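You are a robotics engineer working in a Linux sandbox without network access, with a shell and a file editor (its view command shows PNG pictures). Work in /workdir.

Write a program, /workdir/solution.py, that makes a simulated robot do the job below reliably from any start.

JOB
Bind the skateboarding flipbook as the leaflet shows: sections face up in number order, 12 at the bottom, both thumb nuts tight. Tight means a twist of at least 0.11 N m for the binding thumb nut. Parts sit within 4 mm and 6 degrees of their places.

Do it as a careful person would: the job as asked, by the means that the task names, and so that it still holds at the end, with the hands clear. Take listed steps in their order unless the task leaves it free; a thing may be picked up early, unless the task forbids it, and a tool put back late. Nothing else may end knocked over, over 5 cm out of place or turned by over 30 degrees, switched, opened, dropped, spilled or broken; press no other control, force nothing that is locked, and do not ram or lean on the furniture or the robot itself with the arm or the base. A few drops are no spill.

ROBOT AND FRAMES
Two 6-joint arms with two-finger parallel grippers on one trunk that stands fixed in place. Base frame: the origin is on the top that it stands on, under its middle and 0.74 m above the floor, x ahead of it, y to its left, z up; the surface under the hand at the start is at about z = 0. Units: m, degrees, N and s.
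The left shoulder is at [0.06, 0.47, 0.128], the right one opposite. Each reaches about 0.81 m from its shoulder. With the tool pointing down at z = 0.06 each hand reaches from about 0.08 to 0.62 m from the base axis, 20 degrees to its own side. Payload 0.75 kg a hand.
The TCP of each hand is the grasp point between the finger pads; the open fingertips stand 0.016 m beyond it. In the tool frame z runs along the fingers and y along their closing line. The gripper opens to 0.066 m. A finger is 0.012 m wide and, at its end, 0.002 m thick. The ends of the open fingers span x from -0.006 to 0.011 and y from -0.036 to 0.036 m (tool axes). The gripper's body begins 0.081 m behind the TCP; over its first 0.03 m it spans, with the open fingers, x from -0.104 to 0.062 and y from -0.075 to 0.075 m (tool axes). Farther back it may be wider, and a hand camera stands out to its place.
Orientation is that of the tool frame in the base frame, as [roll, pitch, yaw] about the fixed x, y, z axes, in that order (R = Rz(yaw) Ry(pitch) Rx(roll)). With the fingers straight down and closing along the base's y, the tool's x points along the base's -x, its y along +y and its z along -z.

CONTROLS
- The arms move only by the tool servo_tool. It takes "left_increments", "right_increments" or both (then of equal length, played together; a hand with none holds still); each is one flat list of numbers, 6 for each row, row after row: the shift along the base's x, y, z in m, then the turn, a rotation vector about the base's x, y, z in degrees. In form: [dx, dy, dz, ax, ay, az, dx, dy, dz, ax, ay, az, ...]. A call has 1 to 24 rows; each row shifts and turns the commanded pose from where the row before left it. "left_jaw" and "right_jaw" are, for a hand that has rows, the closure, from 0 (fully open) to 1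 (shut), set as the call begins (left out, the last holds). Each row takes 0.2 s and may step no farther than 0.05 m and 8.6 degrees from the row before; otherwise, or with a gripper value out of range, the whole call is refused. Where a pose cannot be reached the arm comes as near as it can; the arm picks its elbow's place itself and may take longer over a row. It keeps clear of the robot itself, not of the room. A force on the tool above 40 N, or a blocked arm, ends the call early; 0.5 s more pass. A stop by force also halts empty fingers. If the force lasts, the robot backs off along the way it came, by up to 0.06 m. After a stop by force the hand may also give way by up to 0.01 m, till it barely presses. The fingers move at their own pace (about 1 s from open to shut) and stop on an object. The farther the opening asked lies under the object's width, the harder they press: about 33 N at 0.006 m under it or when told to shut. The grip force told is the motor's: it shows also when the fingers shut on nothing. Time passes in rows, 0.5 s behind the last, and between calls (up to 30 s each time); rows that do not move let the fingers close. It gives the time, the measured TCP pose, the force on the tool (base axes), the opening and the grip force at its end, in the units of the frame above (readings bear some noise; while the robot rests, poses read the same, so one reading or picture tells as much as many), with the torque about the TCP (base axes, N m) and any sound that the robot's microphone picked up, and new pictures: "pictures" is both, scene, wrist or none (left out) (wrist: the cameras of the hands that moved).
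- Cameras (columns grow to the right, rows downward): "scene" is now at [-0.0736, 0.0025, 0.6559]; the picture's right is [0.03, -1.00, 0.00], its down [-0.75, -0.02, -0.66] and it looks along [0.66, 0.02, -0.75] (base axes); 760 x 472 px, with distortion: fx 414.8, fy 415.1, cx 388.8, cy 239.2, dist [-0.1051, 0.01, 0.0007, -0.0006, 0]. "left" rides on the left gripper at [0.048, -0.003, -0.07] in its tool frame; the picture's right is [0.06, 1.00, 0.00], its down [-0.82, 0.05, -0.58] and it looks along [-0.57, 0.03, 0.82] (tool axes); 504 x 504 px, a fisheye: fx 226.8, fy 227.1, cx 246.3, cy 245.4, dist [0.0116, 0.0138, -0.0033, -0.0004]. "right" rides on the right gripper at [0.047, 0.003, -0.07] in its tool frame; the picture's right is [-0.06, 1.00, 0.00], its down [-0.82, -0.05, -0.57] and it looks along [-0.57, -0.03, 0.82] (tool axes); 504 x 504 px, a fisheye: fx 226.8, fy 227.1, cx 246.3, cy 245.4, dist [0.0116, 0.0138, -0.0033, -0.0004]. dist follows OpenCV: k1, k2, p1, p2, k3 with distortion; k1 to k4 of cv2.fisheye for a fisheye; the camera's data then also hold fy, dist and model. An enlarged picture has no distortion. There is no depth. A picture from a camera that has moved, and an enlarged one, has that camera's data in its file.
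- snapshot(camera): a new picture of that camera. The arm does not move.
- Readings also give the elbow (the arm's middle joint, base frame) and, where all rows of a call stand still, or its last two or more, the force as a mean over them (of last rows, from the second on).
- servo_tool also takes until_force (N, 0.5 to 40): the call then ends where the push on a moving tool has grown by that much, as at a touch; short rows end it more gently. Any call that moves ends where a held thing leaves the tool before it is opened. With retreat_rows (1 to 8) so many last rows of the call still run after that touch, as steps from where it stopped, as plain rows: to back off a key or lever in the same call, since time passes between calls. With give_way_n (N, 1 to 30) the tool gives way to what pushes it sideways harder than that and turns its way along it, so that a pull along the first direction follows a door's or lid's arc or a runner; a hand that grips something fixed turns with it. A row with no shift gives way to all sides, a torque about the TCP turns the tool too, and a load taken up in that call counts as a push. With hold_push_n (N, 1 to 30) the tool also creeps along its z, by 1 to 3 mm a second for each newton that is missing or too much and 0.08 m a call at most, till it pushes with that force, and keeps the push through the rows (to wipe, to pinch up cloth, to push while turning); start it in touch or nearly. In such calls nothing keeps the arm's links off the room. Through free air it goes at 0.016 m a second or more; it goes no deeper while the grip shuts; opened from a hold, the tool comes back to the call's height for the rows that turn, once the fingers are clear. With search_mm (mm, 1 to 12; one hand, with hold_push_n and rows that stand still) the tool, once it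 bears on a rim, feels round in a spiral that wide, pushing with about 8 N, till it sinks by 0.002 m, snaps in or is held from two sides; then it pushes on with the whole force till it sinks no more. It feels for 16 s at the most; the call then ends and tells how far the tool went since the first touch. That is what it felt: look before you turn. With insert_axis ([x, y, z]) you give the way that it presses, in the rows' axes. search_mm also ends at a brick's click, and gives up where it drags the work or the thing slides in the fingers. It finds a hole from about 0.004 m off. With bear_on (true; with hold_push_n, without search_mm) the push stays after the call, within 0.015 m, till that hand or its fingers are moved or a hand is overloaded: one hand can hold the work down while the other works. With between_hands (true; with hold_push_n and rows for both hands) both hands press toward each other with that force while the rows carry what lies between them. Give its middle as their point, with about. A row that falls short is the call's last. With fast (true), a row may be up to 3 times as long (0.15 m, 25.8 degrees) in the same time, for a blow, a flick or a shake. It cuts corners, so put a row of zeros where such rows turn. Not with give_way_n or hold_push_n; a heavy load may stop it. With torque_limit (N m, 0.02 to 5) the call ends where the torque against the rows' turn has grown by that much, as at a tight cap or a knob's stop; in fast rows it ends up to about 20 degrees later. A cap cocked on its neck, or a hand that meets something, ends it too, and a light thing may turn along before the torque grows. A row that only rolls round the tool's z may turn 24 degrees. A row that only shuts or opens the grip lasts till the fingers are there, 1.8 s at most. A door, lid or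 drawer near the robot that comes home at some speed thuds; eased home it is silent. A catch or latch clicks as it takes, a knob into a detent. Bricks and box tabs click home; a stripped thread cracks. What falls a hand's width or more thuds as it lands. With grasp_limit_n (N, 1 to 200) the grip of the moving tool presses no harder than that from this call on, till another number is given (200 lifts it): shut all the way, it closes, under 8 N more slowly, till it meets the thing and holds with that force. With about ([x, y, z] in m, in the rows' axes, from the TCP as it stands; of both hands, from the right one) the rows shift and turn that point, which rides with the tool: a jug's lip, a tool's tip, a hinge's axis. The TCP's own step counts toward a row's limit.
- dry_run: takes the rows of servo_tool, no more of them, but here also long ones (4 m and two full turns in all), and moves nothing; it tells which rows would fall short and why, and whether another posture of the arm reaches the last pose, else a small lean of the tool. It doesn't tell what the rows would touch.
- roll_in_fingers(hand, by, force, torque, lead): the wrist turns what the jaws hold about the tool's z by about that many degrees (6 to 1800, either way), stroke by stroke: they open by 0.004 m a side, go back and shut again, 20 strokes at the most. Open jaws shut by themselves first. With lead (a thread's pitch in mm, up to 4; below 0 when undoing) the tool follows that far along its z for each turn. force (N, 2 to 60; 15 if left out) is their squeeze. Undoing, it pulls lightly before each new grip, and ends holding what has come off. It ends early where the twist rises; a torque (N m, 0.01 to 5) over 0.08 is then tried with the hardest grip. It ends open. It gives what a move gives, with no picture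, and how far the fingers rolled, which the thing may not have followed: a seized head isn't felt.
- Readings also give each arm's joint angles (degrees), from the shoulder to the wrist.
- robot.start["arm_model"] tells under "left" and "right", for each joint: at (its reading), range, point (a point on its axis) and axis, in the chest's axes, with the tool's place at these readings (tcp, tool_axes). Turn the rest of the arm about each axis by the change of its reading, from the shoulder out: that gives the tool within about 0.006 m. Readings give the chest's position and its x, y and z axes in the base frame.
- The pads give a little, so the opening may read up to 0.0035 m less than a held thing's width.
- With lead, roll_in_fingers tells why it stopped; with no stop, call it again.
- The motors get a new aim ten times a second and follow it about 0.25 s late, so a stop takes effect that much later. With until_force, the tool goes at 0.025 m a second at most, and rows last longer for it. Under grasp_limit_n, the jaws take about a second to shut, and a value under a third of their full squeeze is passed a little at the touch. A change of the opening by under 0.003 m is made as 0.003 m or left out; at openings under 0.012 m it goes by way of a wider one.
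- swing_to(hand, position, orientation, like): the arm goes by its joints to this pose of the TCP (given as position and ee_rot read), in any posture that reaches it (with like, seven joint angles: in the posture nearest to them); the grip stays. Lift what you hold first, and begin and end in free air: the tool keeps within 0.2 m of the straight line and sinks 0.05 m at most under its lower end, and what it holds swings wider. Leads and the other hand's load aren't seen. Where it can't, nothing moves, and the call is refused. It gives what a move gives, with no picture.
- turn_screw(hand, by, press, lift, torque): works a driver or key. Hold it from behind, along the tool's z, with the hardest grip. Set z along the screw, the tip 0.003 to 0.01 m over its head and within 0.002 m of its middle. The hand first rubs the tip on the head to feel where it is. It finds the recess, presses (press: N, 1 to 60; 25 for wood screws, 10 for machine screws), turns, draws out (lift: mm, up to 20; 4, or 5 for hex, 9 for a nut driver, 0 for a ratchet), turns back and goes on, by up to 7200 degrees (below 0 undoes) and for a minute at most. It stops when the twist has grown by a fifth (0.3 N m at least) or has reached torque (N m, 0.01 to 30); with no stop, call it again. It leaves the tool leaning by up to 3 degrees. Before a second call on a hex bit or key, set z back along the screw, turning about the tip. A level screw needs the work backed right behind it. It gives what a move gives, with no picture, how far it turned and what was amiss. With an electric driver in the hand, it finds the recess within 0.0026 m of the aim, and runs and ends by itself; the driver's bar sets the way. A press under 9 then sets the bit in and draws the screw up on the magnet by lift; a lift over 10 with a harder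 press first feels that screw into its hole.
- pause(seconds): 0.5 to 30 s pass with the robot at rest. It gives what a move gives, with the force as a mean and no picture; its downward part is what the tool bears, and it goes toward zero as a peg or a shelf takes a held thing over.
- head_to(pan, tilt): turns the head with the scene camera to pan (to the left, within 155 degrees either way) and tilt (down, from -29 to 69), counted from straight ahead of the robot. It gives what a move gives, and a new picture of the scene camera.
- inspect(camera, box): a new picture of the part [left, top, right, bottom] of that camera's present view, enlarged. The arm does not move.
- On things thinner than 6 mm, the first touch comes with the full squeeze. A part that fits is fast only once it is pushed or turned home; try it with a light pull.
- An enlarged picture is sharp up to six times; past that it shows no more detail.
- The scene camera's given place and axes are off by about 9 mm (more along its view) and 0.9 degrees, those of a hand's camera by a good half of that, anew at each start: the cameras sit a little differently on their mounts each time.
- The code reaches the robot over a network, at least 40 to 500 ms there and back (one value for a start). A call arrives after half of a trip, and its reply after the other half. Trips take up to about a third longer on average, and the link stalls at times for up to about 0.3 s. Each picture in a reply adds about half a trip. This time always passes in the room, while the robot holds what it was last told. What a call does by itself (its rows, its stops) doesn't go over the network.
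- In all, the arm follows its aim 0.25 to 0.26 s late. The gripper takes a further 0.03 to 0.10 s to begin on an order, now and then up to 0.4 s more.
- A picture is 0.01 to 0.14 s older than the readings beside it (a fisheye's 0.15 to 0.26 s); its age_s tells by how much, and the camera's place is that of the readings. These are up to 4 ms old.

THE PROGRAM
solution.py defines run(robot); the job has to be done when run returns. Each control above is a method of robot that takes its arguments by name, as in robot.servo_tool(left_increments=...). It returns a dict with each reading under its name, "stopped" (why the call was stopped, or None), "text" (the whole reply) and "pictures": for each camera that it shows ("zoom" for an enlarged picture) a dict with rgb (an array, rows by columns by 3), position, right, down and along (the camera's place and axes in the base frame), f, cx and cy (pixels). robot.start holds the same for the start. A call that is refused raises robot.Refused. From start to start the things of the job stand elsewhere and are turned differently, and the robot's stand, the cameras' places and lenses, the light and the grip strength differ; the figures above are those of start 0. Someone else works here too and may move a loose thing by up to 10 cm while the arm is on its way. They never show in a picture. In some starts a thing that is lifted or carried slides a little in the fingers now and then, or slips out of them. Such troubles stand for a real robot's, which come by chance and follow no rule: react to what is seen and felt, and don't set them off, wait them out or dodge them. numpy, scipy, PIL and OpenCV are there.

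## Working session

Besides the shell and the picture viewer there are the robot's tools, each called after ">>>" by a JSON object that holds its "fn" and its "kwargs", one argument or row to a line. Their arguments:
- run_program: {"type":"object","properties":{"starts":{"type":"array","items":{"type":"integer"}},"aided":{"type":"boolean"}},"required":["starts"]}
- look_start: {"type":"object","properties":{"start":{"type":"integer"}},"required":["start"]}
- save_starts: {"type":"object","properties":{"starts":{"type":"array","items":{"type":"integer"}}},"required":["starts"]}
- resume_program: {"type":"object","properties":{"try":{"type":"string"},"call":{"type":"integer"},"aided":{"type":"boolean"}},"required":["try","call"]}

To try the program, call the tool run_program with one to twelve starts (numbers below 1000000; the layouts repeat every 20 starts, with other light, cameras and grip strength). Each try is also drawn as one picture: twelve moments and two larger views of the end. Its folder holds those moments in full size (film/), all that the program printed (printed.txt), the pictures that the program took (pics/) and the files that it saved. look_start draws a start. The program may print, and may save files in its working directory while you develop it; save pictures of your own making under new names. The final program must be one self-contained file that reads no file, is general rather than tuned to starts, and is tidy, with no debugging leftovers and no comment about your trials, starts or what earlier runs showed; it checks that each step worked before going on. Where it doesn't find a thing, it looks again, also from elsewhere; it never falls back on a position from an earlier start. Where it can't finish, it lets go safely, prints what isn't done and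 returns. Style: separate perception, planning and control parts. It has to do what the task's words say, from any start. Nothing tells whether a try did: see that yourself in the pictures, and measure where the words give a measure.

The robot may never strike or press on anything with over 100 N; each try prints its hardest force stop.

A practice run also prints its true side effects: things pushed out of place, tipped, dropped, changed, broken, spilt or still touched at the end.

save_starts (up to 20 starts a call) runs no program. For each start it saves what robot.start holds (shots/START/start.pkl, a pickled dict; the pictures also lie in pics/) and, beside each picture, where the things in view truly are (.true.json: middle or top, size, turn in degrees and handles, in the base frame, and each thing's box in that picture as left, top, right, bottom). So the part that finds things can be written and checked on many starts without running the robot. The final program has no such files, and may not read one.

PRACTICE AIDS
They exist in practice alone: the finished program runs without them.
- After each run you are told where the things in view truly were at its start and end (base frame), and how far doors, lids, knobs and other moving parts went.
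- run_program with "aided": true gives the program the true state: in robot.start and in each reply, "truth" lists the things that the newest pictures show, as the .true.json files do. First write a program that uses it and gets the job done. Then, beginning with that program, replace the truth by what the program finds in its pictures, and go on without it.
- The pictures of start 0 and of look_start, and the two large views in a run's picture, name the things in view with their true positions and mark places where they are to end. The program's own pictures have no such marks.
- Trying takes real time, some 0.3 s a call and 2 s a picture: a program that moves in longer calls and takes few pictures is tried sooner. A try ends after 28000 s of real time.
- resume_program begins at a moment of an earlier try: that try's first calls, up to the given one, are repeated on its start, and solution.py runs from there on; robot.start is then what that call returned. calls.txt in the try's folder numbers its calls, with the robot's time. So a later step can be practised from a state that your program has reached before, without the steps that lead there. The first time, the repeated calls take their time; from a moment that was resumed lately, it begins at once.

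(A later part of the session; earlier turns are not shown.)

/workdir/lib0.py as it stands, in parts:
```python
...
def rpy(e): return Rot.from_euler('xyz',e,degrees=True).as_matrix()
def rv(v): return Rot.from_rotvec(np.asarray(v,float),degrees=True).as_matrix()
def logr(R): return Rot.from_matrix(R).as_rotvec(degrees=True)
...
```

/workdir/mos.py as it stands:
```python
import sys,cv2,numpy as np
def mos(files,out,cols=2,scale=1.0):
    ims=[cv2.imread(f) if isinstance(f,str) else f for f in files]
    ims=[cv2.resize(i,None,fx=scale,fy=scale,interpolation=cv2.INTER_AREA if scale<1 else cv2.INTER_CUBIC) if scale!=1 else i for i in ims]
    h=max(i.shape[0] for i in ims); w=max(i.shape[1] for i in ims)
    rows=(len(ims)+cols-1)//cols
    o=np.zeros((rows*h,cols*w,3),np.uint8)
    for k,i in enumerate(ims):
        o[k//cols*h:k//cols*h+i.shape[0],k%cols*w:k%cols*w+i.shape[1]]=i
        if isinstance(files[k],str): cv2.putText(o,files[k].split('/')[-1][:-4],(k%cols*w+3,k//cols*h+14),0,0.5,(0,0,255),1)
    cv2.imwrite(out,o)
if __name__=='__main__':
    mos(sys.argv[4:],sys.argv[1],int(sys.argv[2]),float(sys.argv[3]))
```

>>> {"fn": "run_program", "kwargs": {
  "starts": [0]
}}

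```text
start 0: the program ran to its end; ended at 48 s after 56 calls; force stops 0; side effects: none; picture: runs/004_start0/film.png
truly, at the start (base frame, m): card section one middle [0.385, -0.22, 0.018], turned -90.0 degrees; card section two middle [0.275, 0.12, 0.018], turned -90.0 degrees; card section three middle [0.495, -0.355, 0.018], turned -90.0 degrees; card section four middle [0.385, 0.255, 0.018], turned -90.0 degrees; card section five middle [0.495, 0.255, 0.018], turned -90.0 degrees; card section six middle [0.275, -0.355, 0.018], turned -90.0 degrees; card section seven middle [0.275, 0.255, 0.018], turned -90.0 degrees; card section eight middle [0.495, -0.22, 0.018], turned -90.0 degrees; card section nine middle [0.385, 0.12, 0.018], turned -90.0 degrees; card section ten middle [0.495, 0.12, 0.018], turned -90.0 degrees; card section eleven middle [0.275, -0.22, 0.018], turned -90.0 degrees; card section twelve middle [0.385, -0.355, 0.018], turned -90.0 degrees; front cover middle [0.495, -0.05, 0.018], turned -90.0 degrees; spine bar middle [0.41, 0.005, 0.019], turned -90.0 degrees; binding thumb nut middle [0.419, -0.07, 0.016], turned -164.0 degrees; binding thumb nut middle [0.344, -0.142, 0.016], turned -50.0 degrees
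truly, at the end (base frame, m): card section one middle [0.385, -0.22, 0.018], turned -90.0 degrees; card section two middle [0.275, 0.12, 0.018], turned -90.0 degrees; card section three middle [0.495, -0.355, 0.018], turned -90.0 degrees; card section four middle [0.385, 0.255, 0.018], turned -90.0 degrees; card section five middle [0.495, 0.255, 0.018], turned -90.0 degrees; card section six middle [0.275, -0.355, 0.018], turned -90.0 degrees; card section seven middle [0.275, 0.255, 0.018], turned -90.0 degrees; card section eight middle [0.495, -0.22, 0.018], turned -90.0 degrees; card section nine middle [0.385, 0.12, 0.018], turned -90.0 degrees; card section ten middle [0.495, 0.12, 0.018], turned -90.0 degrees; card section eleven middle [0.275, -0.22, 0.018], turned -90.0 degrees; card section twelve middle [0.385, -0.355, 0.018], turned -90.0 degrees; front cover middle [0.495, -0.05, 0.018], turned -90.0 degrees; spine bar middle [0.41, 0.005, 0.019], turned -90.0 degrees; binding thumb nut middle [0.419, -0.07, 0.016], turned -164.0 degrees; binding thumb nut middle [0.344, -0.142, 0.016], turned -50.0 degrees
 115.2] err [-1.5 -3.  -6.8] [-2.3   0.01 -0.3 ] q [ 57.1  20.2   0.   86.   11.   59.2 143. ] F [ 2.   2.6 -0.5] w 0.066 0.0 None
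ax2 1 right clk 37.0 p [303.4 -33.2 115.2] err [-1.6 -3.2 -7.8] [-2.3   0.01 -0.3 ] q [ 57.1  20.2   0.   86.   11.   59.3 143. ] F [-1.3 -0.8 -1.6] w 0.066 0.0 None
ax2 1 right clk 37.8 p [303.  -33.7 115.6] err [-2.  -3.7 -8.4] [-2.5   0.1  -0.27] q [ 57.1  20.2   0.   85.9  11.   59.5 143. ] F [-2.3 -1.7 -3.6] w 0.066 0.0 None
ax2 1 right clk 38.6 p [303.1 -33.6 116.4] err [-1.9 -3.6 -8.6] [-2.4   0.1  -0.27] q [ 57.1  20.2   0.   85.8  11.   59.6 143. ] F [-0.4 -0.5 -2.8] w 0.066 0.1 None
ax2 1 right clk 39.4 p [302.9 -33.8 116.5] err [-2.1 -3.8 -9.5] [-2.5   0.2  -0.24] q [ 57.1  20.2   0.   85.7  11.   59.7 143. ] F [-0.6 -0.5 -1.5] w 0.066 0.0 None
ax2 1 right clk 40.2 p [302.5 -34.3 116.5] err [ -2.5  -4.3 -10.5] [-2.6   0.29 -0.2 ] q [ 57.1  20.1   0.   85.7  11.   59.9 143. ] F [-1.4 -1.6 -2.7] w 0.066 0.1 None
ax2 1 right clk 41.0 p [302.6 -34.  117.1] err [ -2.4  -4.  -10.9] [-2.6   0.2  -0.24] q [ 57.1  20.1   0.   85.6  11.   60.  143. ] F [-1.5 -2.5 -3.4] w 0.066 0.0 None
ax2 -1 right clk 41.9 p [302.7 -33.9 117.5] err [-2.3 -3.9 -9.5] [-2.5   0.2  -0.24] q [ 57.1  20.1   0.   85.6  11.   60.  143. ] F [-1.6 -2.6 -3.2] w 0.066 0.1 None
ax2 -1 right clk 42.6 p [302.8 -33.5 117.7] err [-2.2 -3.5 -8.3] [-2.5   0.2  -0.24] q [ 57.1  20.1   0.   85.6  11.   60.  143. ] F [-1.  -0.3 -1.6] w 0.066 0.1 None
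ax2 -1 right clk 43.5 p [302.9 -33.4 118. ] err [-2.1 -3.4 -7. ] [-2.5   0.2  -0.24] q [ 57.1  20.1   0.   85.5  11.   60.  143. ] F [-1.4 -1.9 -1.5] w 0.066 0.1 None
ax2 -1 right clk 44.3 p [303.3 -33.1 118.2] err [-1.7 -3.1 -5.8] [-2.4   0.1  -0.27] q [ 57.1  20.1   0.   85.5  11.   59.8 143. ] F [1.9 3.  1.6] w 0.066 0.1 None
ax2 -1 right clk 45.1 p [303.6 -32.8 118.3] err [-1.4 -2.8 -4.7] [-2.2   0.01 -0.3 ] q [ 57.1  20.1   0.   85.5  11.   59.7 143. ] F [3.  3.5 1.9] w 0.066 0.0 None
ax2 -1 right clk 45.9 p [303.7 -32.6 118.3] err [-1.3 -2.6 -3.7] [-2.2  -0.09 -0.33] q [ 57.1  20.1   0.   85.6  11.   59.6 143. ] F [2.6 4.  2. ] w 0.066 0.0 None
ax2 -1 right clk 46.7 p [304.  -32.7 117.6] err [-1.  -2.7 -3.4] [-2.1  -0.09 -0.33] q [ 57.1  20.1   0.   85.7  11.   59.4 143. ] F [2.4 4.6 1.2] w 0.066 0.0 None
ax2 -1 right clk 47.5 p [303.7 -33.  116. ] err [-1.3 -3.  -4. ] [-2.1  -0.09 -0.43] q [ 57.1  20.1   0.   86.   11.   59.1 143. ] F [4.2 4.9 1.6] w 0.066 0.0 None
1.51 times; it has an f, cx and cy of its own
```

```bash
cd /workdir; d=$(ls -d runs/* | tail -1); ls $d $d/pics; cat $d/printed.txt
```

```text
runs/004_start0:
calls.txt
film
film.png
log.pkl
pics
printed.txt
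solution.py

runs/004_start0/pics:
000_left.json
000_left.png
000_right.json
000_right.png
000_scene.json
000_scene.png
003_right.json
003_right.png
003_scene.json
003_scene.png
062_zoom.json
062_zoom.png
063_zoom.json
063_zoom.png
a right clk 4.5 p [306.1 -50.9 188.6] err [  1.1  -0.9 -11.4] [-2.8   0.57  0.09] q [ 55.4  15.6   0.   78.6  10.7  72.1 143.3] F [6.5 8.4 1.9] w 0.066 0.0 None
clock: 4.5
left_position: [0.3029, 0.3481, 0.2506]
left_ee_rot: [179.8, -0.6, 180.0]
left_contact_force: [4.3, -3.5, 1.9]
left_ft_torque: [-0.03, -0.21, 0.03]
left_grip_width: 0.066
left_gripper_force: 0.0
left_joint angles: [26.6, -16.0, 0.0, 102.6, 0.1, 94.0, 26.6]
left_elbow: [0.037, 0.4809, 0.4329]
right_position: [0.3061, -0.0509, 0.1886]
right_ee_rot: [-179.4, -17.2, 89.9]
right_contact_force: [6.5, 8.4, 1.9]
right_ft_torque: [-0.2, 0.14, 0.04]
right_grip_width: 0.066
right_gripper_force: 0.0
right_joint angles: [55.4, 15.6, 0.0, 78.6, 10.7, 72.1, 143.3]
right_elbow: [0.1381, -0.356, 0.4009]
right joints allow a turn about the tool's z of: [30.0, -320.0]
chest position: [0.0001, 0.0, 0.1282]
chest axes: [[1.0, 0.0, 0.0], [0.0, 1.0, 0.0], [0.0, 0.0, 1.0]]
head pan, tilt: [1.7, 48.9]
a right clk 5.7 p [305.8 -34.5 127.9] err [ 0.8 -4.5  7.9] [-1.   -0.66 -0.53] q [ 56.7  18.8   0.   86.   11.2  59.2 142.8] F [0.9 1.5 2.5] w 0.066 0.1 None
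zero right clk 6.8 p [305.8 -34.4 126.8] err [ 0.8 -4.4  6.8] [-1.   -0.66 -0.63] q [ 56.8  18.9   0.   86.   11.2  59.1 142.8] F [ 0.4 -0.1  2.2] w 0.066 0.1 None
zero right clk 7.8 p [305.7 -34.4 126.4] err [ 0.7 -4.4  6.4] [-1.1  -0.66 -0.63] q [ 56.8  18.9   0.   86.1  11.2  59.  142.8] F [0.2 0.2 3. ] w 0.066 0.1 None
zero right clk 8.8 p [305.6 -34.6 126.1] err [ 0.6 -4.6  6.1] [-1.1  -0.66 -0.63] q [ 56.8  18.9   0.   86.1  11.2  59.  142.8] F [-0.6  0.   2.7] w 0.066 0.1 None
ax0 1 right clk 9.7 p [305.5 -34.6 125.8] err [-0.5 -4.6  5.8] [-1.1  -0.66 -0.53] q [ 56.8  18.9   0.   86.1  11.2  59.  142.7] F [-0.8 -0.6  2.1] w 0.066 0.0 None
ax0 1 right clk 10.5 p [305.2 -34.4 124.7] err [-1.8 -4.4  4.7] [-1.2  -0.56 -0.4 ] q [ 56.8  19.    0.   86.1  11.2  59.  142.6] F [-2.  -2.2 -0.1] w 0.066 0.1 None
ax0 1 right clk 11.3 p [305.6 -34.3 124.1] err [-2.4 -4.3  4.1] [-1.2  -0.56 -0.4 ] q [ 56.8  19.1   0.   86.1  11.2  59.  142.5] F [-3.1 -2.9  0. ] w 0.066 0.1 None
ax0 1 right clk 12.1 p [306.3 -34.7 123.3] err [-2.7 -4.7  3.3] [-1.3  -0.56 -0.4 ] q [ 56.7  19.2   0.   86.1  11.3  59.  142.4] F [-4.3 -5.9 -0.9] w 0.066 0.1 None
ax0 1 right clk 12.9 p [307.  -34.6 122.2] err [-3.  -4.6  2.2] [-1.4  -0.47 -0.37] q [ 56.6  19.4   0.   86.   11.3  59.  142.4] F [-4.6 -6.8 -1.6] w 0.066 0.2 None
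ax0 1 right clk 13.7 p [307.8 -34.7 122.2] err [-3.2 -4.7  2.2] [-1.3  -0.47 -0.37] q [ 56.5  19.4   0.   86.   11.3  59.  142.2] F [-3.6 -6.1 -0.5] w 0.066 0.0 None
ax0 1 right clk 14.5 p [308.3 -34.1 122.2] err [-3.7 -4.1  2.2] [-1.3  -0.56 -0.4 ] q [ 56.5  19.6   0.   85.8  11.3  59.  142.2] F [-6.2 -7.  -2.1] w 0.066 0.1 None
ax0 1 right clk 15.3 p [309.2 -34.5 122.3] err [-3.8 -4.5  2.3] [-1.3  -0.56 -0.3 ] q [ 56.4  19.6   0.   85.8  11.4  59.  142. ] F [-4.3 -6.5 -1.1] w 0.066 0.0 None
ax0 -1 right clk 16.1 p [309.4 -34.5 122.4] err [-2.6 -4.5  2.4] [-1.3  -0.56 -0.4 ] q [ 56.3  19.6   0.   85.7  11.4  59.  142. ] F [-3.8 -5.7 -1. ] w 0.066 0.1 None
ax0 -1 right clk 16.9 p [309.4 -34.4 122.4] err [-1.6 -4.4  2.4] [-1.3  -0.56 -0.3 ] q [ 56.3  19.6   0.   85.7  11.4  59.  142. ] F [-0.5 -1.5  0.3] w 0.066 0.0 None
ax0 -1 right clk 17.7 p [309.4 -34.4 122.3] err [-0.6 -4.4  2.3] [-1.3  -0.56 -0.3 ] q [ 56.3  19.6   0.   85.7  11.4  59.  142. ] F [-0.7 -1.3  0.6] w 0.066 0.1 None
ax0 -1 right clk 18.5 p [309.1 -34.3 122.1] err [ 0.1 -4.3  2.1] [-1.3  -0.56 -0.3 ] q [ 56.4  19.6   0.   85.7  11.4  59.  142. ] F [2.  0.4 1.5] w 0.066 0.0 None
ax0 -1 right clk 19.3 p [308.  -34.  121.6] err [ 0.  -4.   1.6] [-1.4  -0.47 -0.17] q [ 56.5  19.6   0.   85.8  11.4  59.  142.1] F [2.6 2.2 1.8] w 0.066 0.0 None
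ax0 -1 right clk 20.1 p [306.5 -33.7 120.5] err [-0.5 -3.7  0.5] [-1.4  -0.38 -0.23] q [ 56.7  19.6   0.   86.   11.4  58.9 142.2] F [2.1 2.6 2. ] w 0.066 0.0 None
ax0 -1 right clk 20.9 p [306.  -33.6 120.2] err [ 0.  -3.6  0.2] [-1.4  -0.38 -0.23] q [ 56.7  19.6   0.   86.   11.4  58.9 142.3] F [2.2 0.5 2.4] w 0.066 0.2 None
ax0 -1 right clk 21.7 p [304.6 -33.1 119.9] err [-0.4 -3.1 -0.1] [-1.5  -0.28 -0.3 ] q [ 56.9  19.6   0.   86.1  11.4  58.9 142.5] F [2.8 4.  2. ] w 0.066 0.0 None
ax1 1 right clk 22.5 p [304.5 -33.1 119.7] err [-0.5 -4.1 -0.3] [-1.5  -0.28 -0.3 ] q [ 56.9  19.6   0.   86.1  11.4  58.9 142.5] F [0.2 0.3 0.3] w 0.066 0.1 None
ax1 1 right clk 23.4 p [304.2 -32.9 119.7] err [-0.8 -4.9 -0.3] [-1.5  -0.28 -0.3 ] q [ 57.   19.7   0.   86.1  11.4  58.9 142.6] F [-0.9 -1.7 -1.7] w 0.066 0.1 None
ax1 1 right clk 24.1 p [304.3 -32.5 120.2] err [-0.7 -5.5  0.2] [-1.4  -0.28 -0.4 ] q [ 57.   19.7   0.   86.   11.4  58.9 142.7] F [-4.  -7.1 -1.3] w 0.066 0.1 None
ax1 1 right clk 24.9 p [304.4 -32.1 120.7] err [-0.6 -6.1  0.7] [-1.3  -0.28 -0.3 ] q [ 57.   19.7   0.   85.9  11.3  58.9 142.7] F [-3.5 -6.6 -1.6] w 0.066 0.0 None
ax1 1 right clk 25.8 p [304.  -30.4 122.5] err [-1.  -5.4  2.5] [-1.3  -0.47 -0.37] q [ 57.2  19.7   0.   85.5  11.2  59.  143. ] F [-4.7 -7.7 -1.2] w 0.066 0.1 None
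ax1 1 right clk 26.6 p [303.5 -29.3 122.7] err [-1.5 -5.3  2.7] [-1.4  -0.47 -0.27] q [ 57.3  19.9   0.   85.2  11.   59.3 143.2] F [-4.4 -8.3 -1.8] w 0.066 0.1 None
ax1 1 right clk 27.4 p [303.9 -28.3 122.8] err [-1.1 -5.3  2.8] [-1.4  -0.47 -0.27] q [ 57.4  20.    0.   84.9  11.   59.4 143.2] F [-4.6 -6.8 -1.5] w 0.066 0.0 None
ax1 1 right clk 28.2 p [304.  -27.7 122.7] err [-1.  -5.7  2.7] [-1.4  -0.47 -0.27] q [ 57.4  20.2   0.   84.7  11.   59.4 143.3] F [-4.6 -8.5 -2.4] w 0.066 0.0 None
ax1 -1 right clk 29.0 p [304.  -27.6 122.7] err [-1.  -4.6  2.7] [-1.4  -0.47 -0.27] q [ 57.4  20.2   0.   84.6  11.   59.4 143.3] F [-0.8 -1.6  1. ] w 0.066 0.0 None
ax1 -1 right clk 29.8 p [303.9 -27.6 122.6] err [-1.1 -3.6  2.6] [-1.4  -0.47 -0.27] q [ 57.4  20.2   0.   84.6  11.   59.4 143.3] F [0.6 1.3 1.8] w 0.066 0.0 None
ax1 -1 right clk 30.6 p [303.2 -27.8 121.3] err [-1.8 -2.8  1.3] [-1.6  -0.37 -0.33] q [ 57.4  20.2   0.   84.8  11.   59.4 143.3] F [2.  2.2 1.9] w 0.066 0.1 None
ax1 -1 right clk 31.4 p [303.1 -28.6 120.8] err [-1.9 -2.6  0.8] [-1.7  -0.28 -0.3 ] q [ 57.4  20.2   0.   85.   11.   59.4 143.3] F [0.1 2.9 2.3] w 0.066 0.1 None
ax1 -1 right clk 32.2 p [302.9 -29.  119.8] err [-2.1 -2.  -0.2] [-1.8  -0.28 -0.3 ] q [ 57.4  20.2   0.   85.1  11.   59.4 143.3] F [1.6 3.6 1.8] w 0.066 0.0 None
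ax1 -1 right clk 33.0 p [302.4 -30.7 117.5] err [-2.6 -2.7 -2.5] [-2.1  -0.09 -0.33] q [ 57.4  20.2   0.   85.5  11.   59.4 143.2] F [2.  5.2 1.7] w 0.066 0.0 None
ax1 -1 right clk 33.8 p [303.1 -32.6 115.4] err [-1.9 -3.6 -4.6] [-2.3   0.01 -0.3 ] q [ 57.2  20.2   0.   85.9  11.   59.2 143. ] F [3.4 5.3 1.7] w 0.066 0.0 None
ax1 -1 right clk 34.6 p [303.1 -32.8 115.2] err [-1.9 -2.8 -4.8] [-2.3   0.01 -0.3 ] q [ 57.2  20.2   0.   85.9  11.   59.2 143. ] F [2.6 4.1 1.6] w 0.066 0.1 None
ax2 1 right clk 35.4 p [303.5 -33.1 115.2] err [-1.5 -3.1 -5.8] [-2.3   0.01 -0.3 ] q [ 57.1  20.2   0.   85.9  11.   59.2 143. ] F [ 1.1  2.8 -0.1] w 0.066 0.0 None
ax2 1 right clk 36.2 p [303.5 -33.  115.2] err [-1.5 -3.  -6.8] [-2.3   0.01 -0.3 ] q [ 57.1  20.2   0.   86.   11.   59.2 143. ] F [ 2.   2.6 -0.5] w 0.066 0.0 None
ax2 1 right clk 37.0 p [303.4 -33.2 115.2] err [-1.6 -3.2 -7.8] [-2.3   0.01 -0.3 ] q [ 57.1  20.2   0.   86.   11.   59.3 143. ] F [-1.3 -0.8 -1.6] w 0.066 0.0 None
ax2 1 right clk 37.8 p [303.  -33.7 115.6] err [-2.  -3.7 -8.4] [-2.5   0.1  -0.27] q [ 57.1  20.2   0.   85.9  11.   59.5 143. ] F [-2.3 -1.7 -3.6] w 0.066 0.0 None
ax2 1 right clk 38.6 p [303.1 -33.6 116.4] err [-1.9 -3.6 -8.6] [-2.4   0.1  -0.27] q [ 57.1  20.2   0.   85.8  11.   59.6 143. ] F [-0.4 -0.5 -2.8] w 0.066 0.1 None
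ax2 1 right clk 39.4 p [302.9 -33.8 116.5] err [-2.1 -3.8 -9.5] [-2.5   0.2  -0.24] q [ 57.1  20.2   0.   85.7  11.   59.7 143. ] F [-0.6 -0.5 -1.5] w 0.066 0.0 None
ax2 1 right clk 40.2 p [302.5 -34.3 116.5] err [ -2.5  -4.3 -10.5] [-2.6   0.29 -0.2 ] q [ 57.1  20.1   0.   85.7  11.   59.9 143. ] F [-1.4 -1.6 -2.7] w 0.066 0.1 None
ax2 1 right clk 41.0 p [302.6 -34.  117.1] err [ -2.4  -4.  -10.9] [-2.6   0.2  -0.24] q [ 57.1  20.1   0.   85.6  11.   60.  143. ] F [-1.5 -2.5 -3.4] w 0.066 0.0 None
ax2 -1 right clk 41.9 p [302.7 -33.9 117.5] err [-2.3 -3.9 -9.5] [-2.5   0.2  -0.24] q [ 57.1  20.1   0.   85.6  11.   60.  143. ] F [-1.6 -2.6 -3.2] w 0.066 0.1 None
ax2 -1 right clk 42.6 p [302.8 -33.5 117.7] err [-2.2 -3.5 -8.3] [-2.5   0.2  -0.24] q [ 57.1  20.1   0.   85.6  11.   60.  143. ] F [-1.  -0.3 -1.6] w 0.066 0.1 None
ax2 -1 right clk 43.5 p [302.9 -33.4 118. ] err [-2.1 -3.4 -7. ] [-2.5   0.2  -0.24] q [ 57.1  20.1   0.   85.5  11.   60.  143. ] F [-1.4 -1.9 -1.5] w 0.066 0.1 None
ax2 -1 right clk 44.3 p [303.3 -33.1 118.2] err [-1.7 -3.1 -5.8] [-2.4   0.1  -0.27] q [ 57.1  20.1   0.   85.5  11.   59.8 143. ] F [1.9 3.  1.6] w 0.066 0.1 None
ax2 -1 right clk 45.1 p [303.6 -32.8 118.3] err [-1.4 -2.8 -4.7] [-2.2   0.01 -0.3 ] q [ 57.1  20.1   0.   85.5  11.   59.7 143. ] F [3.  3.5 1.9] w 0.066 0.0 None
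ax2 -1 right clk 45.9 p [303.7 -32.6 118.3] err [-1.3 -2.6 -3.7] [-2.2  -0.09 -0.33] q [ 57.1  20.1   0.   85.6  11.   59.6 143. ] F [2.6 4.  2. ] w 0.066 0.0 None
ax2 -1 right clk 46.7 p [304.  -32.7 117.6] err [-1.  -2.7 -3.4] [-2.1  -0.09 -0.33] q [ 57.1  20.1   0.   85.7  11.   59.4 143. ] F [2.4 4.6 1.2] w 0.066 0.0 None
ax2 -1 right clk 47.5 p [303.7 -33.  116. ] err [-1.3 -3.  -4. ] [-2.1  -0.09 -0.43] q [ 57.1  20.1   0.   86.   11.   59.1 143. ] F [4.2 4.9 1.6] w 0.066 0.0 None
1.51 times; it has an f, cx and cy of its own
```

```bash
cd /workdir; d=runs/004_start0; python3 mos.py pics/a.png 2 1 $d/pics/003_right.png $d/pics/003_scene.png $d/pics/062_zoom.png $d/pics/063_zoom.png; cat $d/pics/062_zoom.json; cat $d/pics/003_right.json
```

```text
{"position": [0.3071, -0.0099, 0.1968], "right": [0.9978, -0.0635, -0.0175], "down": [-0.0555, -0.9533, 0.2971], "along": [-0.0355, -0.2954, -0.9547], "f": 342.1, "cx": 242.6, "cy": 240.5, "age_s": 0.243}{"position": [0.3085, -0.0131, 0.2092], "right": [0.9978, -0.0659, -0.0084], "down": [-0.061, -0.9587, 0.2779], "along": [-0.0264, -0.2769, -0.9606], "f": 226.8, "cx": 246.3, "cy": 245.4, "fy": 227.1, "dist": [0.0116, 0.0138, -0.0033, -0.0004], "model": "fisheye", "age_s": 0.247}
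```

View /workdir/pics/a.png

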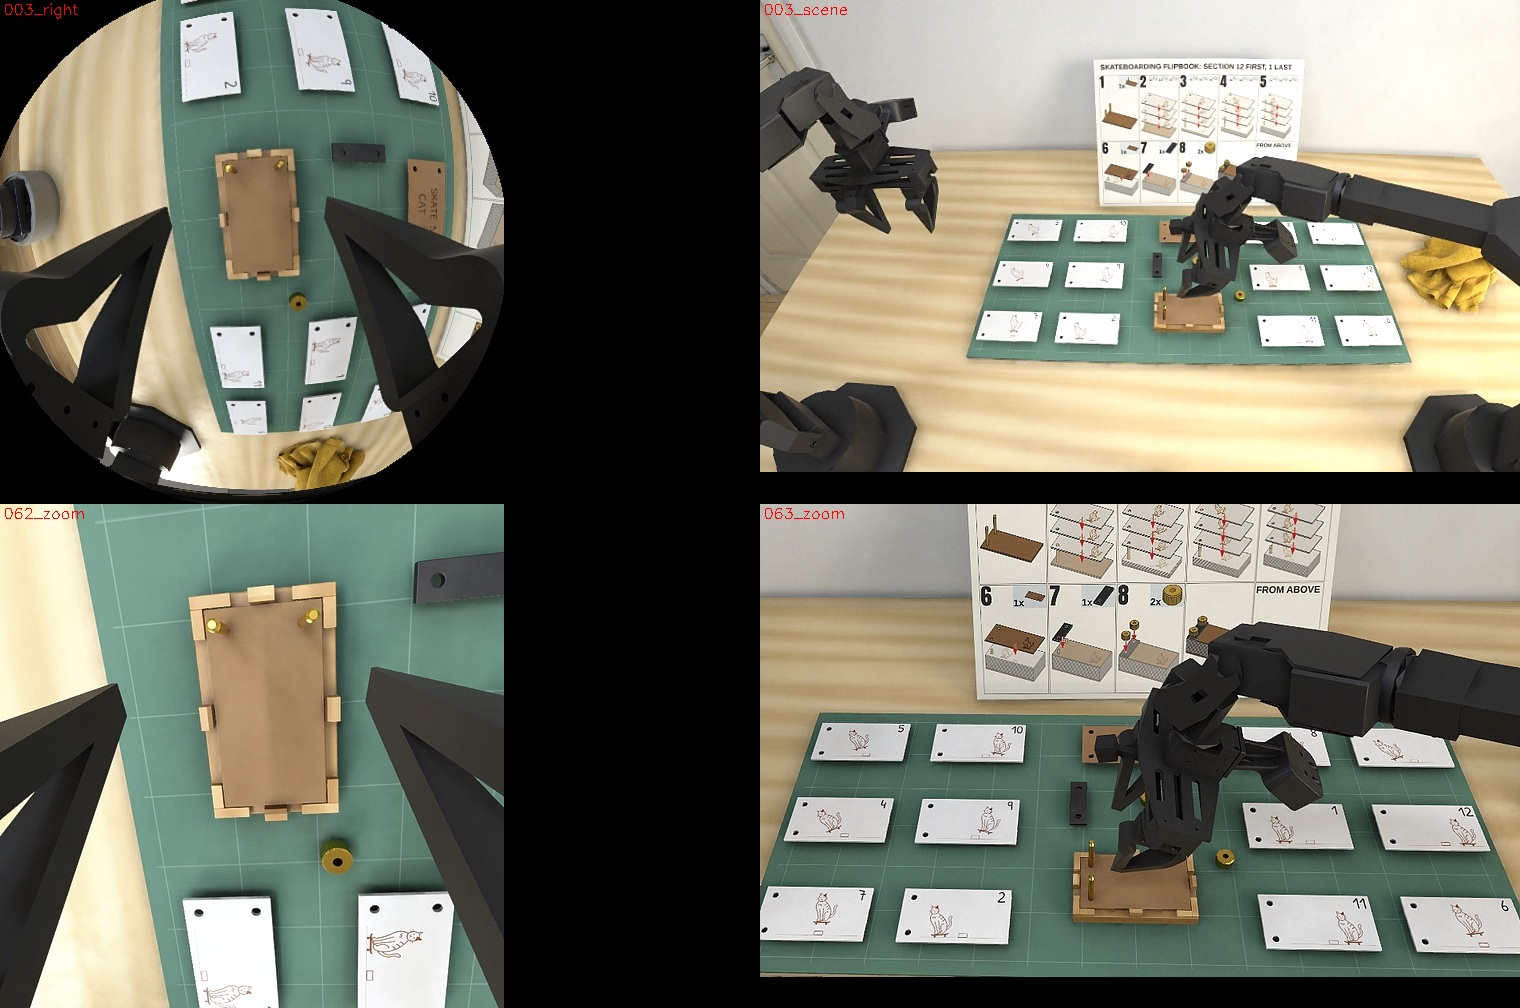

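```bash
cd /workdir; cat > kin.py <<'E'
def kin_frames(side,q):
    s=1 if side=='right' else -1
    S=np.array([0.06,-0.47*s,0.128])
    R1=rv([0,0,s*q[0]]); R2=R1@rv([0,q[1],0]); E=S+R2@np.array([0.06,0,0.3])
    R3=R2@rv([0,q[2],0]); W=E+R3@np.array([0,0,0.3]); R4=R3@rv([0,0,s*q[3]]); R5=R4@rv([0,q[4],0]); R6=R5@rv([0,0,s*q[5]])
    T=W+R6[:,2]*0.2
    axes=np.array([[0,0,s],R1[:,1],R2[:,1],s*R3[:,2],R4[:,1],s*R5[:,2]],float)
    pts=np.array([S,S,E,W,W,W])
    return T,R6,axes,pts
def fk(side,q): return kin_frames(side,q)[:2]
def jac(side,q):
    T,R,a,p=kin_frames(side,q)
    return np.vstack([np.cross(a,T-p).T*np.pi/180,a.T])
def ik(side,p,R,q0):
    q=np.array(q0,float)
    for i in range(30):
        T,Rq=fk(side,q); e=np.r_[p-T,logr(R@Rq.T)]
        d=np.linalg.solve(jac(side,q),e); q+=d*min(1,15/max(1e-9,abs(d).max()))
        if abs(d).max()<1e-5: break
    return q
def q6(q): return np.array(q)[[0,1,3,4,5,6]]
E
cat > /tmp/a.py <<'E'
exec(open('lib0.py').read()); exec(open('kin.py').read())
np.set_printoptions(precision=2)
for s in range(3):
    st=pickle.load(open(f'shots/{s}/start.pkl','rb'))
    for side in ('left','right'):
        m=st['arm_model'][side]; T,R=fk(side,q6(m['at']))
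        print((T-np.array(m['tcp'])-[0,0,0.128])*1000,logr(R@np.array(m['tool_axes'])),(T-st[side+'_position'])*1000)
L,P=pickle.load(open('runs/004_start0/log.pkl','rb'))
for l in L:
    side=l['side'];r=l['r']; q=q6(r[side+'_joint angles'])
    qm=ik(side,np.array(r[side+'_position']),rpy(r[side+'_ee_rot']),q); qc=ik(side,l['cp'],l['cR'],q)
    print(qm,qc-qm,qm-q)
E
python3 /tmp/a.py
```

```text
[ 0.24 -0.29 -0.26] [-0.    0.04 -0.05] [ 0.44 -0.49 -0.16]
[ 0.17  0.35 -0.51] [-0.    0.05  0.05] [-0.03  0.35 -0.41]
[ 0.22 -0.37 -0.34] [ 0.    0.05 -0.04] [ 0.32 -0.47 -0.14]
[ 0.21  0.33 -0.45] [-0.01  0.05  0.05] [ 0.21  0.33 -0.25]
[ 0.24 -0.37 -0.28] [ 0.    0.04 -0.04] [ 0.34 -0.47 -0.48]
[ 0.1   0.34 -0.48] [-0.    0.05  0.05] [ 0.    0.14 -0.58]
[ 26.92 -15.89 102.39   0.    93.95  26.82] [-0.26 -0.85  1.03 -0.14  0.01 -0.17] [ 0.02 -0.09  0.09  0.   -0.05  0.12]
[ 55.42  15.49  78.61  10.65  72.21 143.39] [-0.29 -1.85  1.09  1.32 -1.77 -0.67] [ 0.02 -0.11  0.01 -0.05  0.11  0.09]
[ 56.73  18.66  86.03  11.19  59.31 142.78] [-0.13  0.85  0.48  1.67 -1.58 -1.51] [ 0.03 -0.14  0.03 -0.01  0.11 -0.02]
[ 56.75  18.71  86.16  11.18  59.11 142.87] [-0.15  0.8   0.35  1.69 -1.37 -1.6 ] [-0.05 -0.19  0.16 -0.02  0.01  0.07]
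[ 56.79  18.77  86.13  11.1   59.16 142.94] [-0.18  0.74  0.38  1.77 -1.42 -1.67] [-0.01 -0.13  0.03 -0.1   0.16  0.14]
[ 56.78  18.74  86.23  11.11  59.09 142.92] [-0.18  0.77  0.28  1.76 -1.35 -1.65] [-0.02 -0.16  0.13 -0.09  0.09  0.12]
[ 56.78  18.76  86.26  11.14  59.05 142.79] [-0.29  0.85  0.09  1.75 -1.24 -1.63] [-0.02 -0.14  0.16 -0.06  0.05  0.09]
[ 56.8   18.91  86.23  11.2   59.1  142.66] [-0.41  0.81 -0.04  1.71 -1.2  -1.6 ] [-0.   -0.09  0.13  0.    0.1   0.06]
[ 56.76  18.99  86.22  11.22  59.03 142.61] [-0.48  0.82 -0.18  1.72 -1.06 -1.65] [-0.04 -0.11  0.12  0.02  0.03  0.11]
[ 56.68  19.09  86.21  11.19  59.04 142.53] [-0.51  0.83 -0.33  1.78 -0.99 -1.68] [-0.02 -0.11  0.11 -0.11  0.04  0.13]
[ 56.6   19.32  86.05  11.24  59.13 142.41] [-0.53  0.71 -0.34  1.75 -1.   -1.66] [ 0.   -0.08  0.05 -0.06  0.13  0.01]
[ 56.48  19.34  86.04  11.35  59.06 142.25] [-0.52  0.79 -0.5   1.67 -0.85 -1.6 ] [-0.02 -0.06  0.04  0.05  0.06  0.05]
[ 56.51  19.45  85.88  11.24  59.05 142.34] [-0.65  0.79 -0.49  1.8  -0.76 -1.79] [ 0.01 -0.15  0.08 -0.06  0.05  0.14]
[ 56.37  19.48  85.8   11.31  59.13 142.09] [-0.62  0.86 -0.58  1.76 -0.77 -1.64] [-0.03 -0.12 -0.   -0.09  0.13  0.09]
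[ 56.36  19.49  85.77  11.28  59.14 142.19] [-0.51  0.75 -0.39  1.76 -0.85 -1.64] [ 0.06 -0.11  0.07 -0.12  0.14  0.19]
[ 56.36  19.52  85.73  11.31  59.17 142.08] [-0.4   0.62 -0.18  1.71 -0.96 -1.43] [ 0.06 -0.08  0.03 -0.09  0.17  0.08]
[ 56.36  19.52  85.74  11.31  59.16 142.07] [-0.29  0.51 -0.03  1.68 -1.03 -1.32] [ 0.06 -0.08  0.04 -0.09  0.16  0.07]
[ 56.4   19.52  85.79  11.31  59.11 142.11] [-0.22  0.41  0.08  1.66 -1.06 -1.25] [-0.   -0.08  0.09 -0.09  0.11  0.11]
[ 56.51  19.57  85.79  11.33  59.2  142.1 ] [-0.23  0.25  0.25  1.61 -1.23 -1.14] [ 0.01 -0.03 -0.01 -0.07  0.2  -0.  ]
[ 56.67  19.54  86.05  11.37  58.98 142.28] [-0.28  0.18  0.15  1.55 -1.09 -1.22] [-0.03 -0.06  0.05 -0.03  0.08  0.08]
[ 56.73  19.52  86.14  11.36  58.9  142.33] [-0.23  0.09  0.22  1.53 -1.09 -1.17] [ 0.03 -0.08  0.14 -0.04  0.    0.03]
[ 56.91  19.54  86.14  11.3   58.96 142.63] [-0.31 -0.03  0.37  1.56 -1.23 -1.36] [ 0.01 -0.06  0.04 -0.1   0.06  0.13]
[ 56.92  19.54  86.18  11.3   58.92 142.63] [-0.25  0.12  0.09  1.53 -1.12 -1.26] [ 0.02 -0.06  0.08 -0.1   0.02  0.13]
[ 56.97  19.54  86.18  11.29  58.91 142.68] [-0.23  0.28 -0.15  1.51 -1.04 -1.21] [-0.03 -0.16  0.08 -0.11  0.01  0.08]
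[ 56.98  19.53  86.12  11.32  58.88 142.78] [-0.16  0.45 -0.33  1.44 -0.94 -1.21] [-0.02 -0.17  0.12 -0.08 -0.02  0.08]
[ 56.96  19.54  86.02  11.41  58.91 142.63] [-0.07  0.59 -0.48  1.31 -0.9  -0.96] [-0.04 -0.16  0.12  0.11  0.01 -0.07]
[ 57.19  19.61  85.57  11.11  59.13 143.08] [-0.24  0.68 -0.27  1.58 -1.04 -1.31] [-0.01 -0.09  0.07 -0.09  0.13  0.08]
[ 57.34  19.78  85.24  11.01  59.35 143.19] [-0.31  0.67 -0.19  1.65 -1.2  -1.32] [ 0.04 -0.12  0.04  0.01  0.05 -0.01]
[ 57.36  19.97  84.92  10.99  59.47 143.25] [-0.27  0.63 -0.11  1.64 -1.25 -1.28] [-0.04 -0.03  0.02 -0.01  0.07  0.05]
[ 57.39  20.08  84.77  10.98  59.5  143.29] [-0.23  0.68 -0.21  1.62 -1.21 -1.22] [-0.01 -0.12  0.07 -0.02  0.1  -0.01]
[ 57.4   20.1   84.75  10.97  59.51 143.3 ] [-0.31  0.51  0.06  1.65 -1.29 -1.33] [-0.   -0.1   0.15 -0.03  0.11  0.  ]
[ 57.41  20.09  84.77  10.97  59.49 143.31] [-0.39  0.36  0.28  1.69 -1.33 -1.44] [ 0.01 -0.11  0.17 -0.03  0.09  0.01]
[ 57.49  20.17  84.86  10.89  59.51 143.49] [-0.54  0.12  0.44  1.8  -1.43 -1.72] [ 0.09 -0.03  0.06 -0.11  0.11  0.19]
[ 57.43  20.15  84.98  10.94  59.57 143.39] [-0.55 -0.01  0.56  1.78 -1.56 -1.72] [ 0.03 -0.05 -0.02 -0.06  0.17  0.09]
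[ 57.45  20.16  85.14  10.89  59.48 143.41] [-0.63 -0.18  0.65  1.87 -1.54 -1.84] [ 0.05 -0.04  0.04 -0.11  0.08  0.11]
[ 57.39  20.16  85.53  10.9   59.45 143.38] [-0.65 -0.34  0.5   1.9  -1.58 -1.91] [-0.01 -0.04  0.03 -0.1   0.05  0.18]
[ 57.19  20.17  85.88  10.95  59.34 143.1 ] [-0.52 -0.51  0.39  1.88 -1.54 -1.73] [-0.01 -0.03 -0.02 -0.05  0.14  0.1 ]
[ 57.18  20.15  85.96  10.96  59.3  143.08] [-0.57 -0.64  0.56  1.9  -1.56 -1.81] [-0.02 -0.05  0.06 -0.04  0.1   0.08]
[ 57.11  20.15  85.97  10.98  59.3  143.01] [-0.51 -0.69  0.43  1.86 -1.4  -1.69] [ 0.01 -0.05  0.07 -0.02  0.1   0.01]
[ 57.12  20.16  85.94  10.97  59.31 143.02] [-0.52 -0.76  0.34  1.84 -1.24 -1.66] [ 0.02 -0.04 -0.06 -0.03  0.11  0.02]
[ 57.12  20.12  86.01  10.98  59.29 143.01] [-0.51 -0.77  0.15  1.82 -1.06 -1.6 ] [ 0.02 -0.08  0.01 -0.02 -0.01  0.01]
[ 57.13  20.11  85.9   10.91  59.62 143.07] [-0.53 -0.81  0.14  1.86 -1.22 -1.63] [ 0.03 -0.09  0.   -0.09  0.12  0.07]
[ 57.11  20.04  85.86  10.98  59.65 143.03] [-0.5  -0.79  0.06  1.77 -1.08 -1.54] [ 0.01 -0.16  0.06 -0.02  0.05  0.03]
[ 57.1   20.07  85.78  11.    59.84 143.03] [-0.5  -0.87  0.02  1.73 -1.11 -1.49] [-0.   -0.13  0.08 -0.    0.14  0.03]
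[ 57.09  20.03  85.82  11.02  59.98 143.01] [-0.49 -0.88 -0.14  1.68 -1.08 -1.43] [-0.01 -0.07  0.12  0.02  0.08  0.01]
[ 57.14  20.02  85.72  10.9   60.02 143.13] [-0.54 -0.92 -0.16  1.77 -0.96 -1.51] [ 0.04 -0.08  0.12 -0.1   0.02  0.13]
[ 57.11  19.98  85.72  10.98  59.98 143.07] [-0.51 -0.83 -0.04  1.72 -1.08 -1.5 ] [ 0.01 -0.12  0.12 -0.02 -0.02  0.07]
[ 57.13  20.04  85.59  10.96  60.05 143.11] [-0.53 -0.84  0.21  1.76 -1.32 -1.57] [ 0.03 -0.06 -0.01 -0.04  0.05  0.11]
[ 57.13  20.05  85.51  10.96  60.12 143.12] [-0.53 -0.8   0.41  1.79 -1.55 -1.63] [ 0.03 -0.05  0.01 -0.04  0.12  0.12]
[ 57.12  20.05  85.5   10.94  60.   143.13] [-0.52 -0.75  0.54  1.83 -1.6  -1.68] [ 0.02 -0.05  0.   -0.06  0.2   0.13]
[ 57.1   19.99  85.61  10.99  59.73 143.07] [-0.5  -0.64  0.55  1.8  -1.49 -1.67] [ 0.   -0.11  0.11 -0.01  0.03  0.07]
[ 57.14  20.    85.6   10.89  59.66 143.16] [-0.54 -0.59  0.68  1.93 -1.59 -1.8 ] [ 0.04 -0.1   0.   -0.11  0.06  0.16]
[ 57.08  20.    85.75  10.99  59.44 143.02] [-0.48 -0.55  0.64  1.85 -1.54 -1.71] [-0.02 -0.1   0.05 -0.01  0.04  0.02]
[ 57.1   20.    86.08  11.    59.1  143.09] [-0.5  -0.49  0.44  1.87 -1.37 -1.82] [ 0.   -0.1   0.08 -0.    0.    0.09]
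```

```bash
cd /workdir; sed -i 's/np.array(\[0.06,0,0.3\])/np.array([0.05955,0,0.3])/' kin.py; cat > cam.py <<'E'
class Cam:
    def __init__(s,pic):
        s.rgb=pic.get('rgb'); s.pos=np.array(pic['position'],float)
        R=np.array([pic['right'],pic['down'],pic['along']],float).T
        u,_,vt=np.linalg.svd(R); s.R=u@vt
        s.f=np.array([pic['f'],pic.get('fy',pic['f'])]); s.c=np.array([pic['cx'],pic['cy']])
        s.model=pic.get('model'); s.dist=np.array(pic.get('dist',[0]*5),float)
    def pix(s,X):
        X=np.asarray(X,float)
        if s.model=='fisheye':
            r=np.hypot(X[...,0],X[...,1])+1e-12; t=np.arctan2(r,X[...,2]); k=s.dist; t2=t*t
            d=t*(1+t2*(k[0]+t2*(k[1]+t2*(k[2]+t2*k[3]))))
            u=X[...,:2]*(d/r)[...,None]
        else:
            u=X[...,:2]/X[...,2:3]
            if s.model:
                k1,k2,p1,p2,k3=s.dist; x,y=u[...,0],u[...,1]; r2=x*x+y*y; g=1+r2*(k1+r2*(k2+r2*k3))
                u=np.stack([x*g+2*p1*x*y+p2*(r2+2*x*x),y*g+p1*(r2+2*y*y)+2*p2*x*y],-1)
        return u*s.f+s.c
    def proj(s,P): return s.pix((np.asarray(P)-s.pos)@s.R)
    def ray(s,uv):
        uv=np.asarray(uv,float); sh=uv.shape[:-1]; K=np.array([[s.f[0],0,s.c[0]],[0,s.f[1],s.c[1]],[0,0,1]])
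        if s.model=='fisheye': u=cv2.fisheye.undistortPoints(uv.reshape(-1,1,2),K,s.dist)
        elif s.model: u=cv2.undistortPoints(uv.reshape(-1,1,2),K,s.dist)
        else: u=(uv-s.c)/s.f
        u=u.reshape(*sh,2); d=np.concatenate([u,np.ones((*sh,1))],-1)
        return d/np.linalg.norm(d,axis=-1,keepdims=True)
    def onplane(s,uv,z):
        d=s.ray(uv)@s.R.T; return s.pos+d*((z-s.pos[2])/d[...,2])[...,None]
def load(f):
    import json
    p=json.load(open(f+'.json')); p['rgb']=cv2.imread(f+'.png')[...,::-1].copy(); return p
E
cat > /tmp/a.py <<'E'
exec(open('lib0.py').read()); exec(open('cam.py').read())
c=Cam(load('runs/003_start0/pics/009_zoom'))
g=c.rgb.mean(2)
# top face corners
pts=np.array([[102,121],[660,130.5],[637.5,409],[50,398.5]],np.float32)
print(c.onplane(pts,0.0197)*1000)
H=cv2.getPerspectiveTransform(pts,np.array([[0,0],[104,0],[104,56],[0,56]],np.float32)*10+50)
o=cv2.warpPerspective(c.rgb,H,(1140,660),flags=cv2.INTER_CUBIC)
for x in range(0,105,5): cv2.line(o,(50+x*10,40),(50+x*10,50),(255,0,0),1)
for y in range(0,57,1): cv2.line(o,(40 if y%5==0 else 45,50+y*10),(50,50+y*10),(255,0,0),1)
for y in (10,46): cv2.circle(o,(50+90,50+y*10),31,(255,0,0),1)
cv2.imwrite('pics/a.png',o[...,::-1])
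c=Cam(load('runs/003_start0/pics/007_zoom'))
im=cv2.resize(c.rgb[70:410,80:570],None,fx=3,fy=3,interpolation=cv2.INTER_CUBIC); cv2.imwrite('pics/b.png',im[...,::-1])
E
python3 /tmp/a.py
```

```text
[[303.2086 171.6122  19.7   ]
 [304.3275  65.1275  19.7   ]
 [246.7384  64.8039  19.7   ]
 [245.6114 171.1166  19.7   ]]
```

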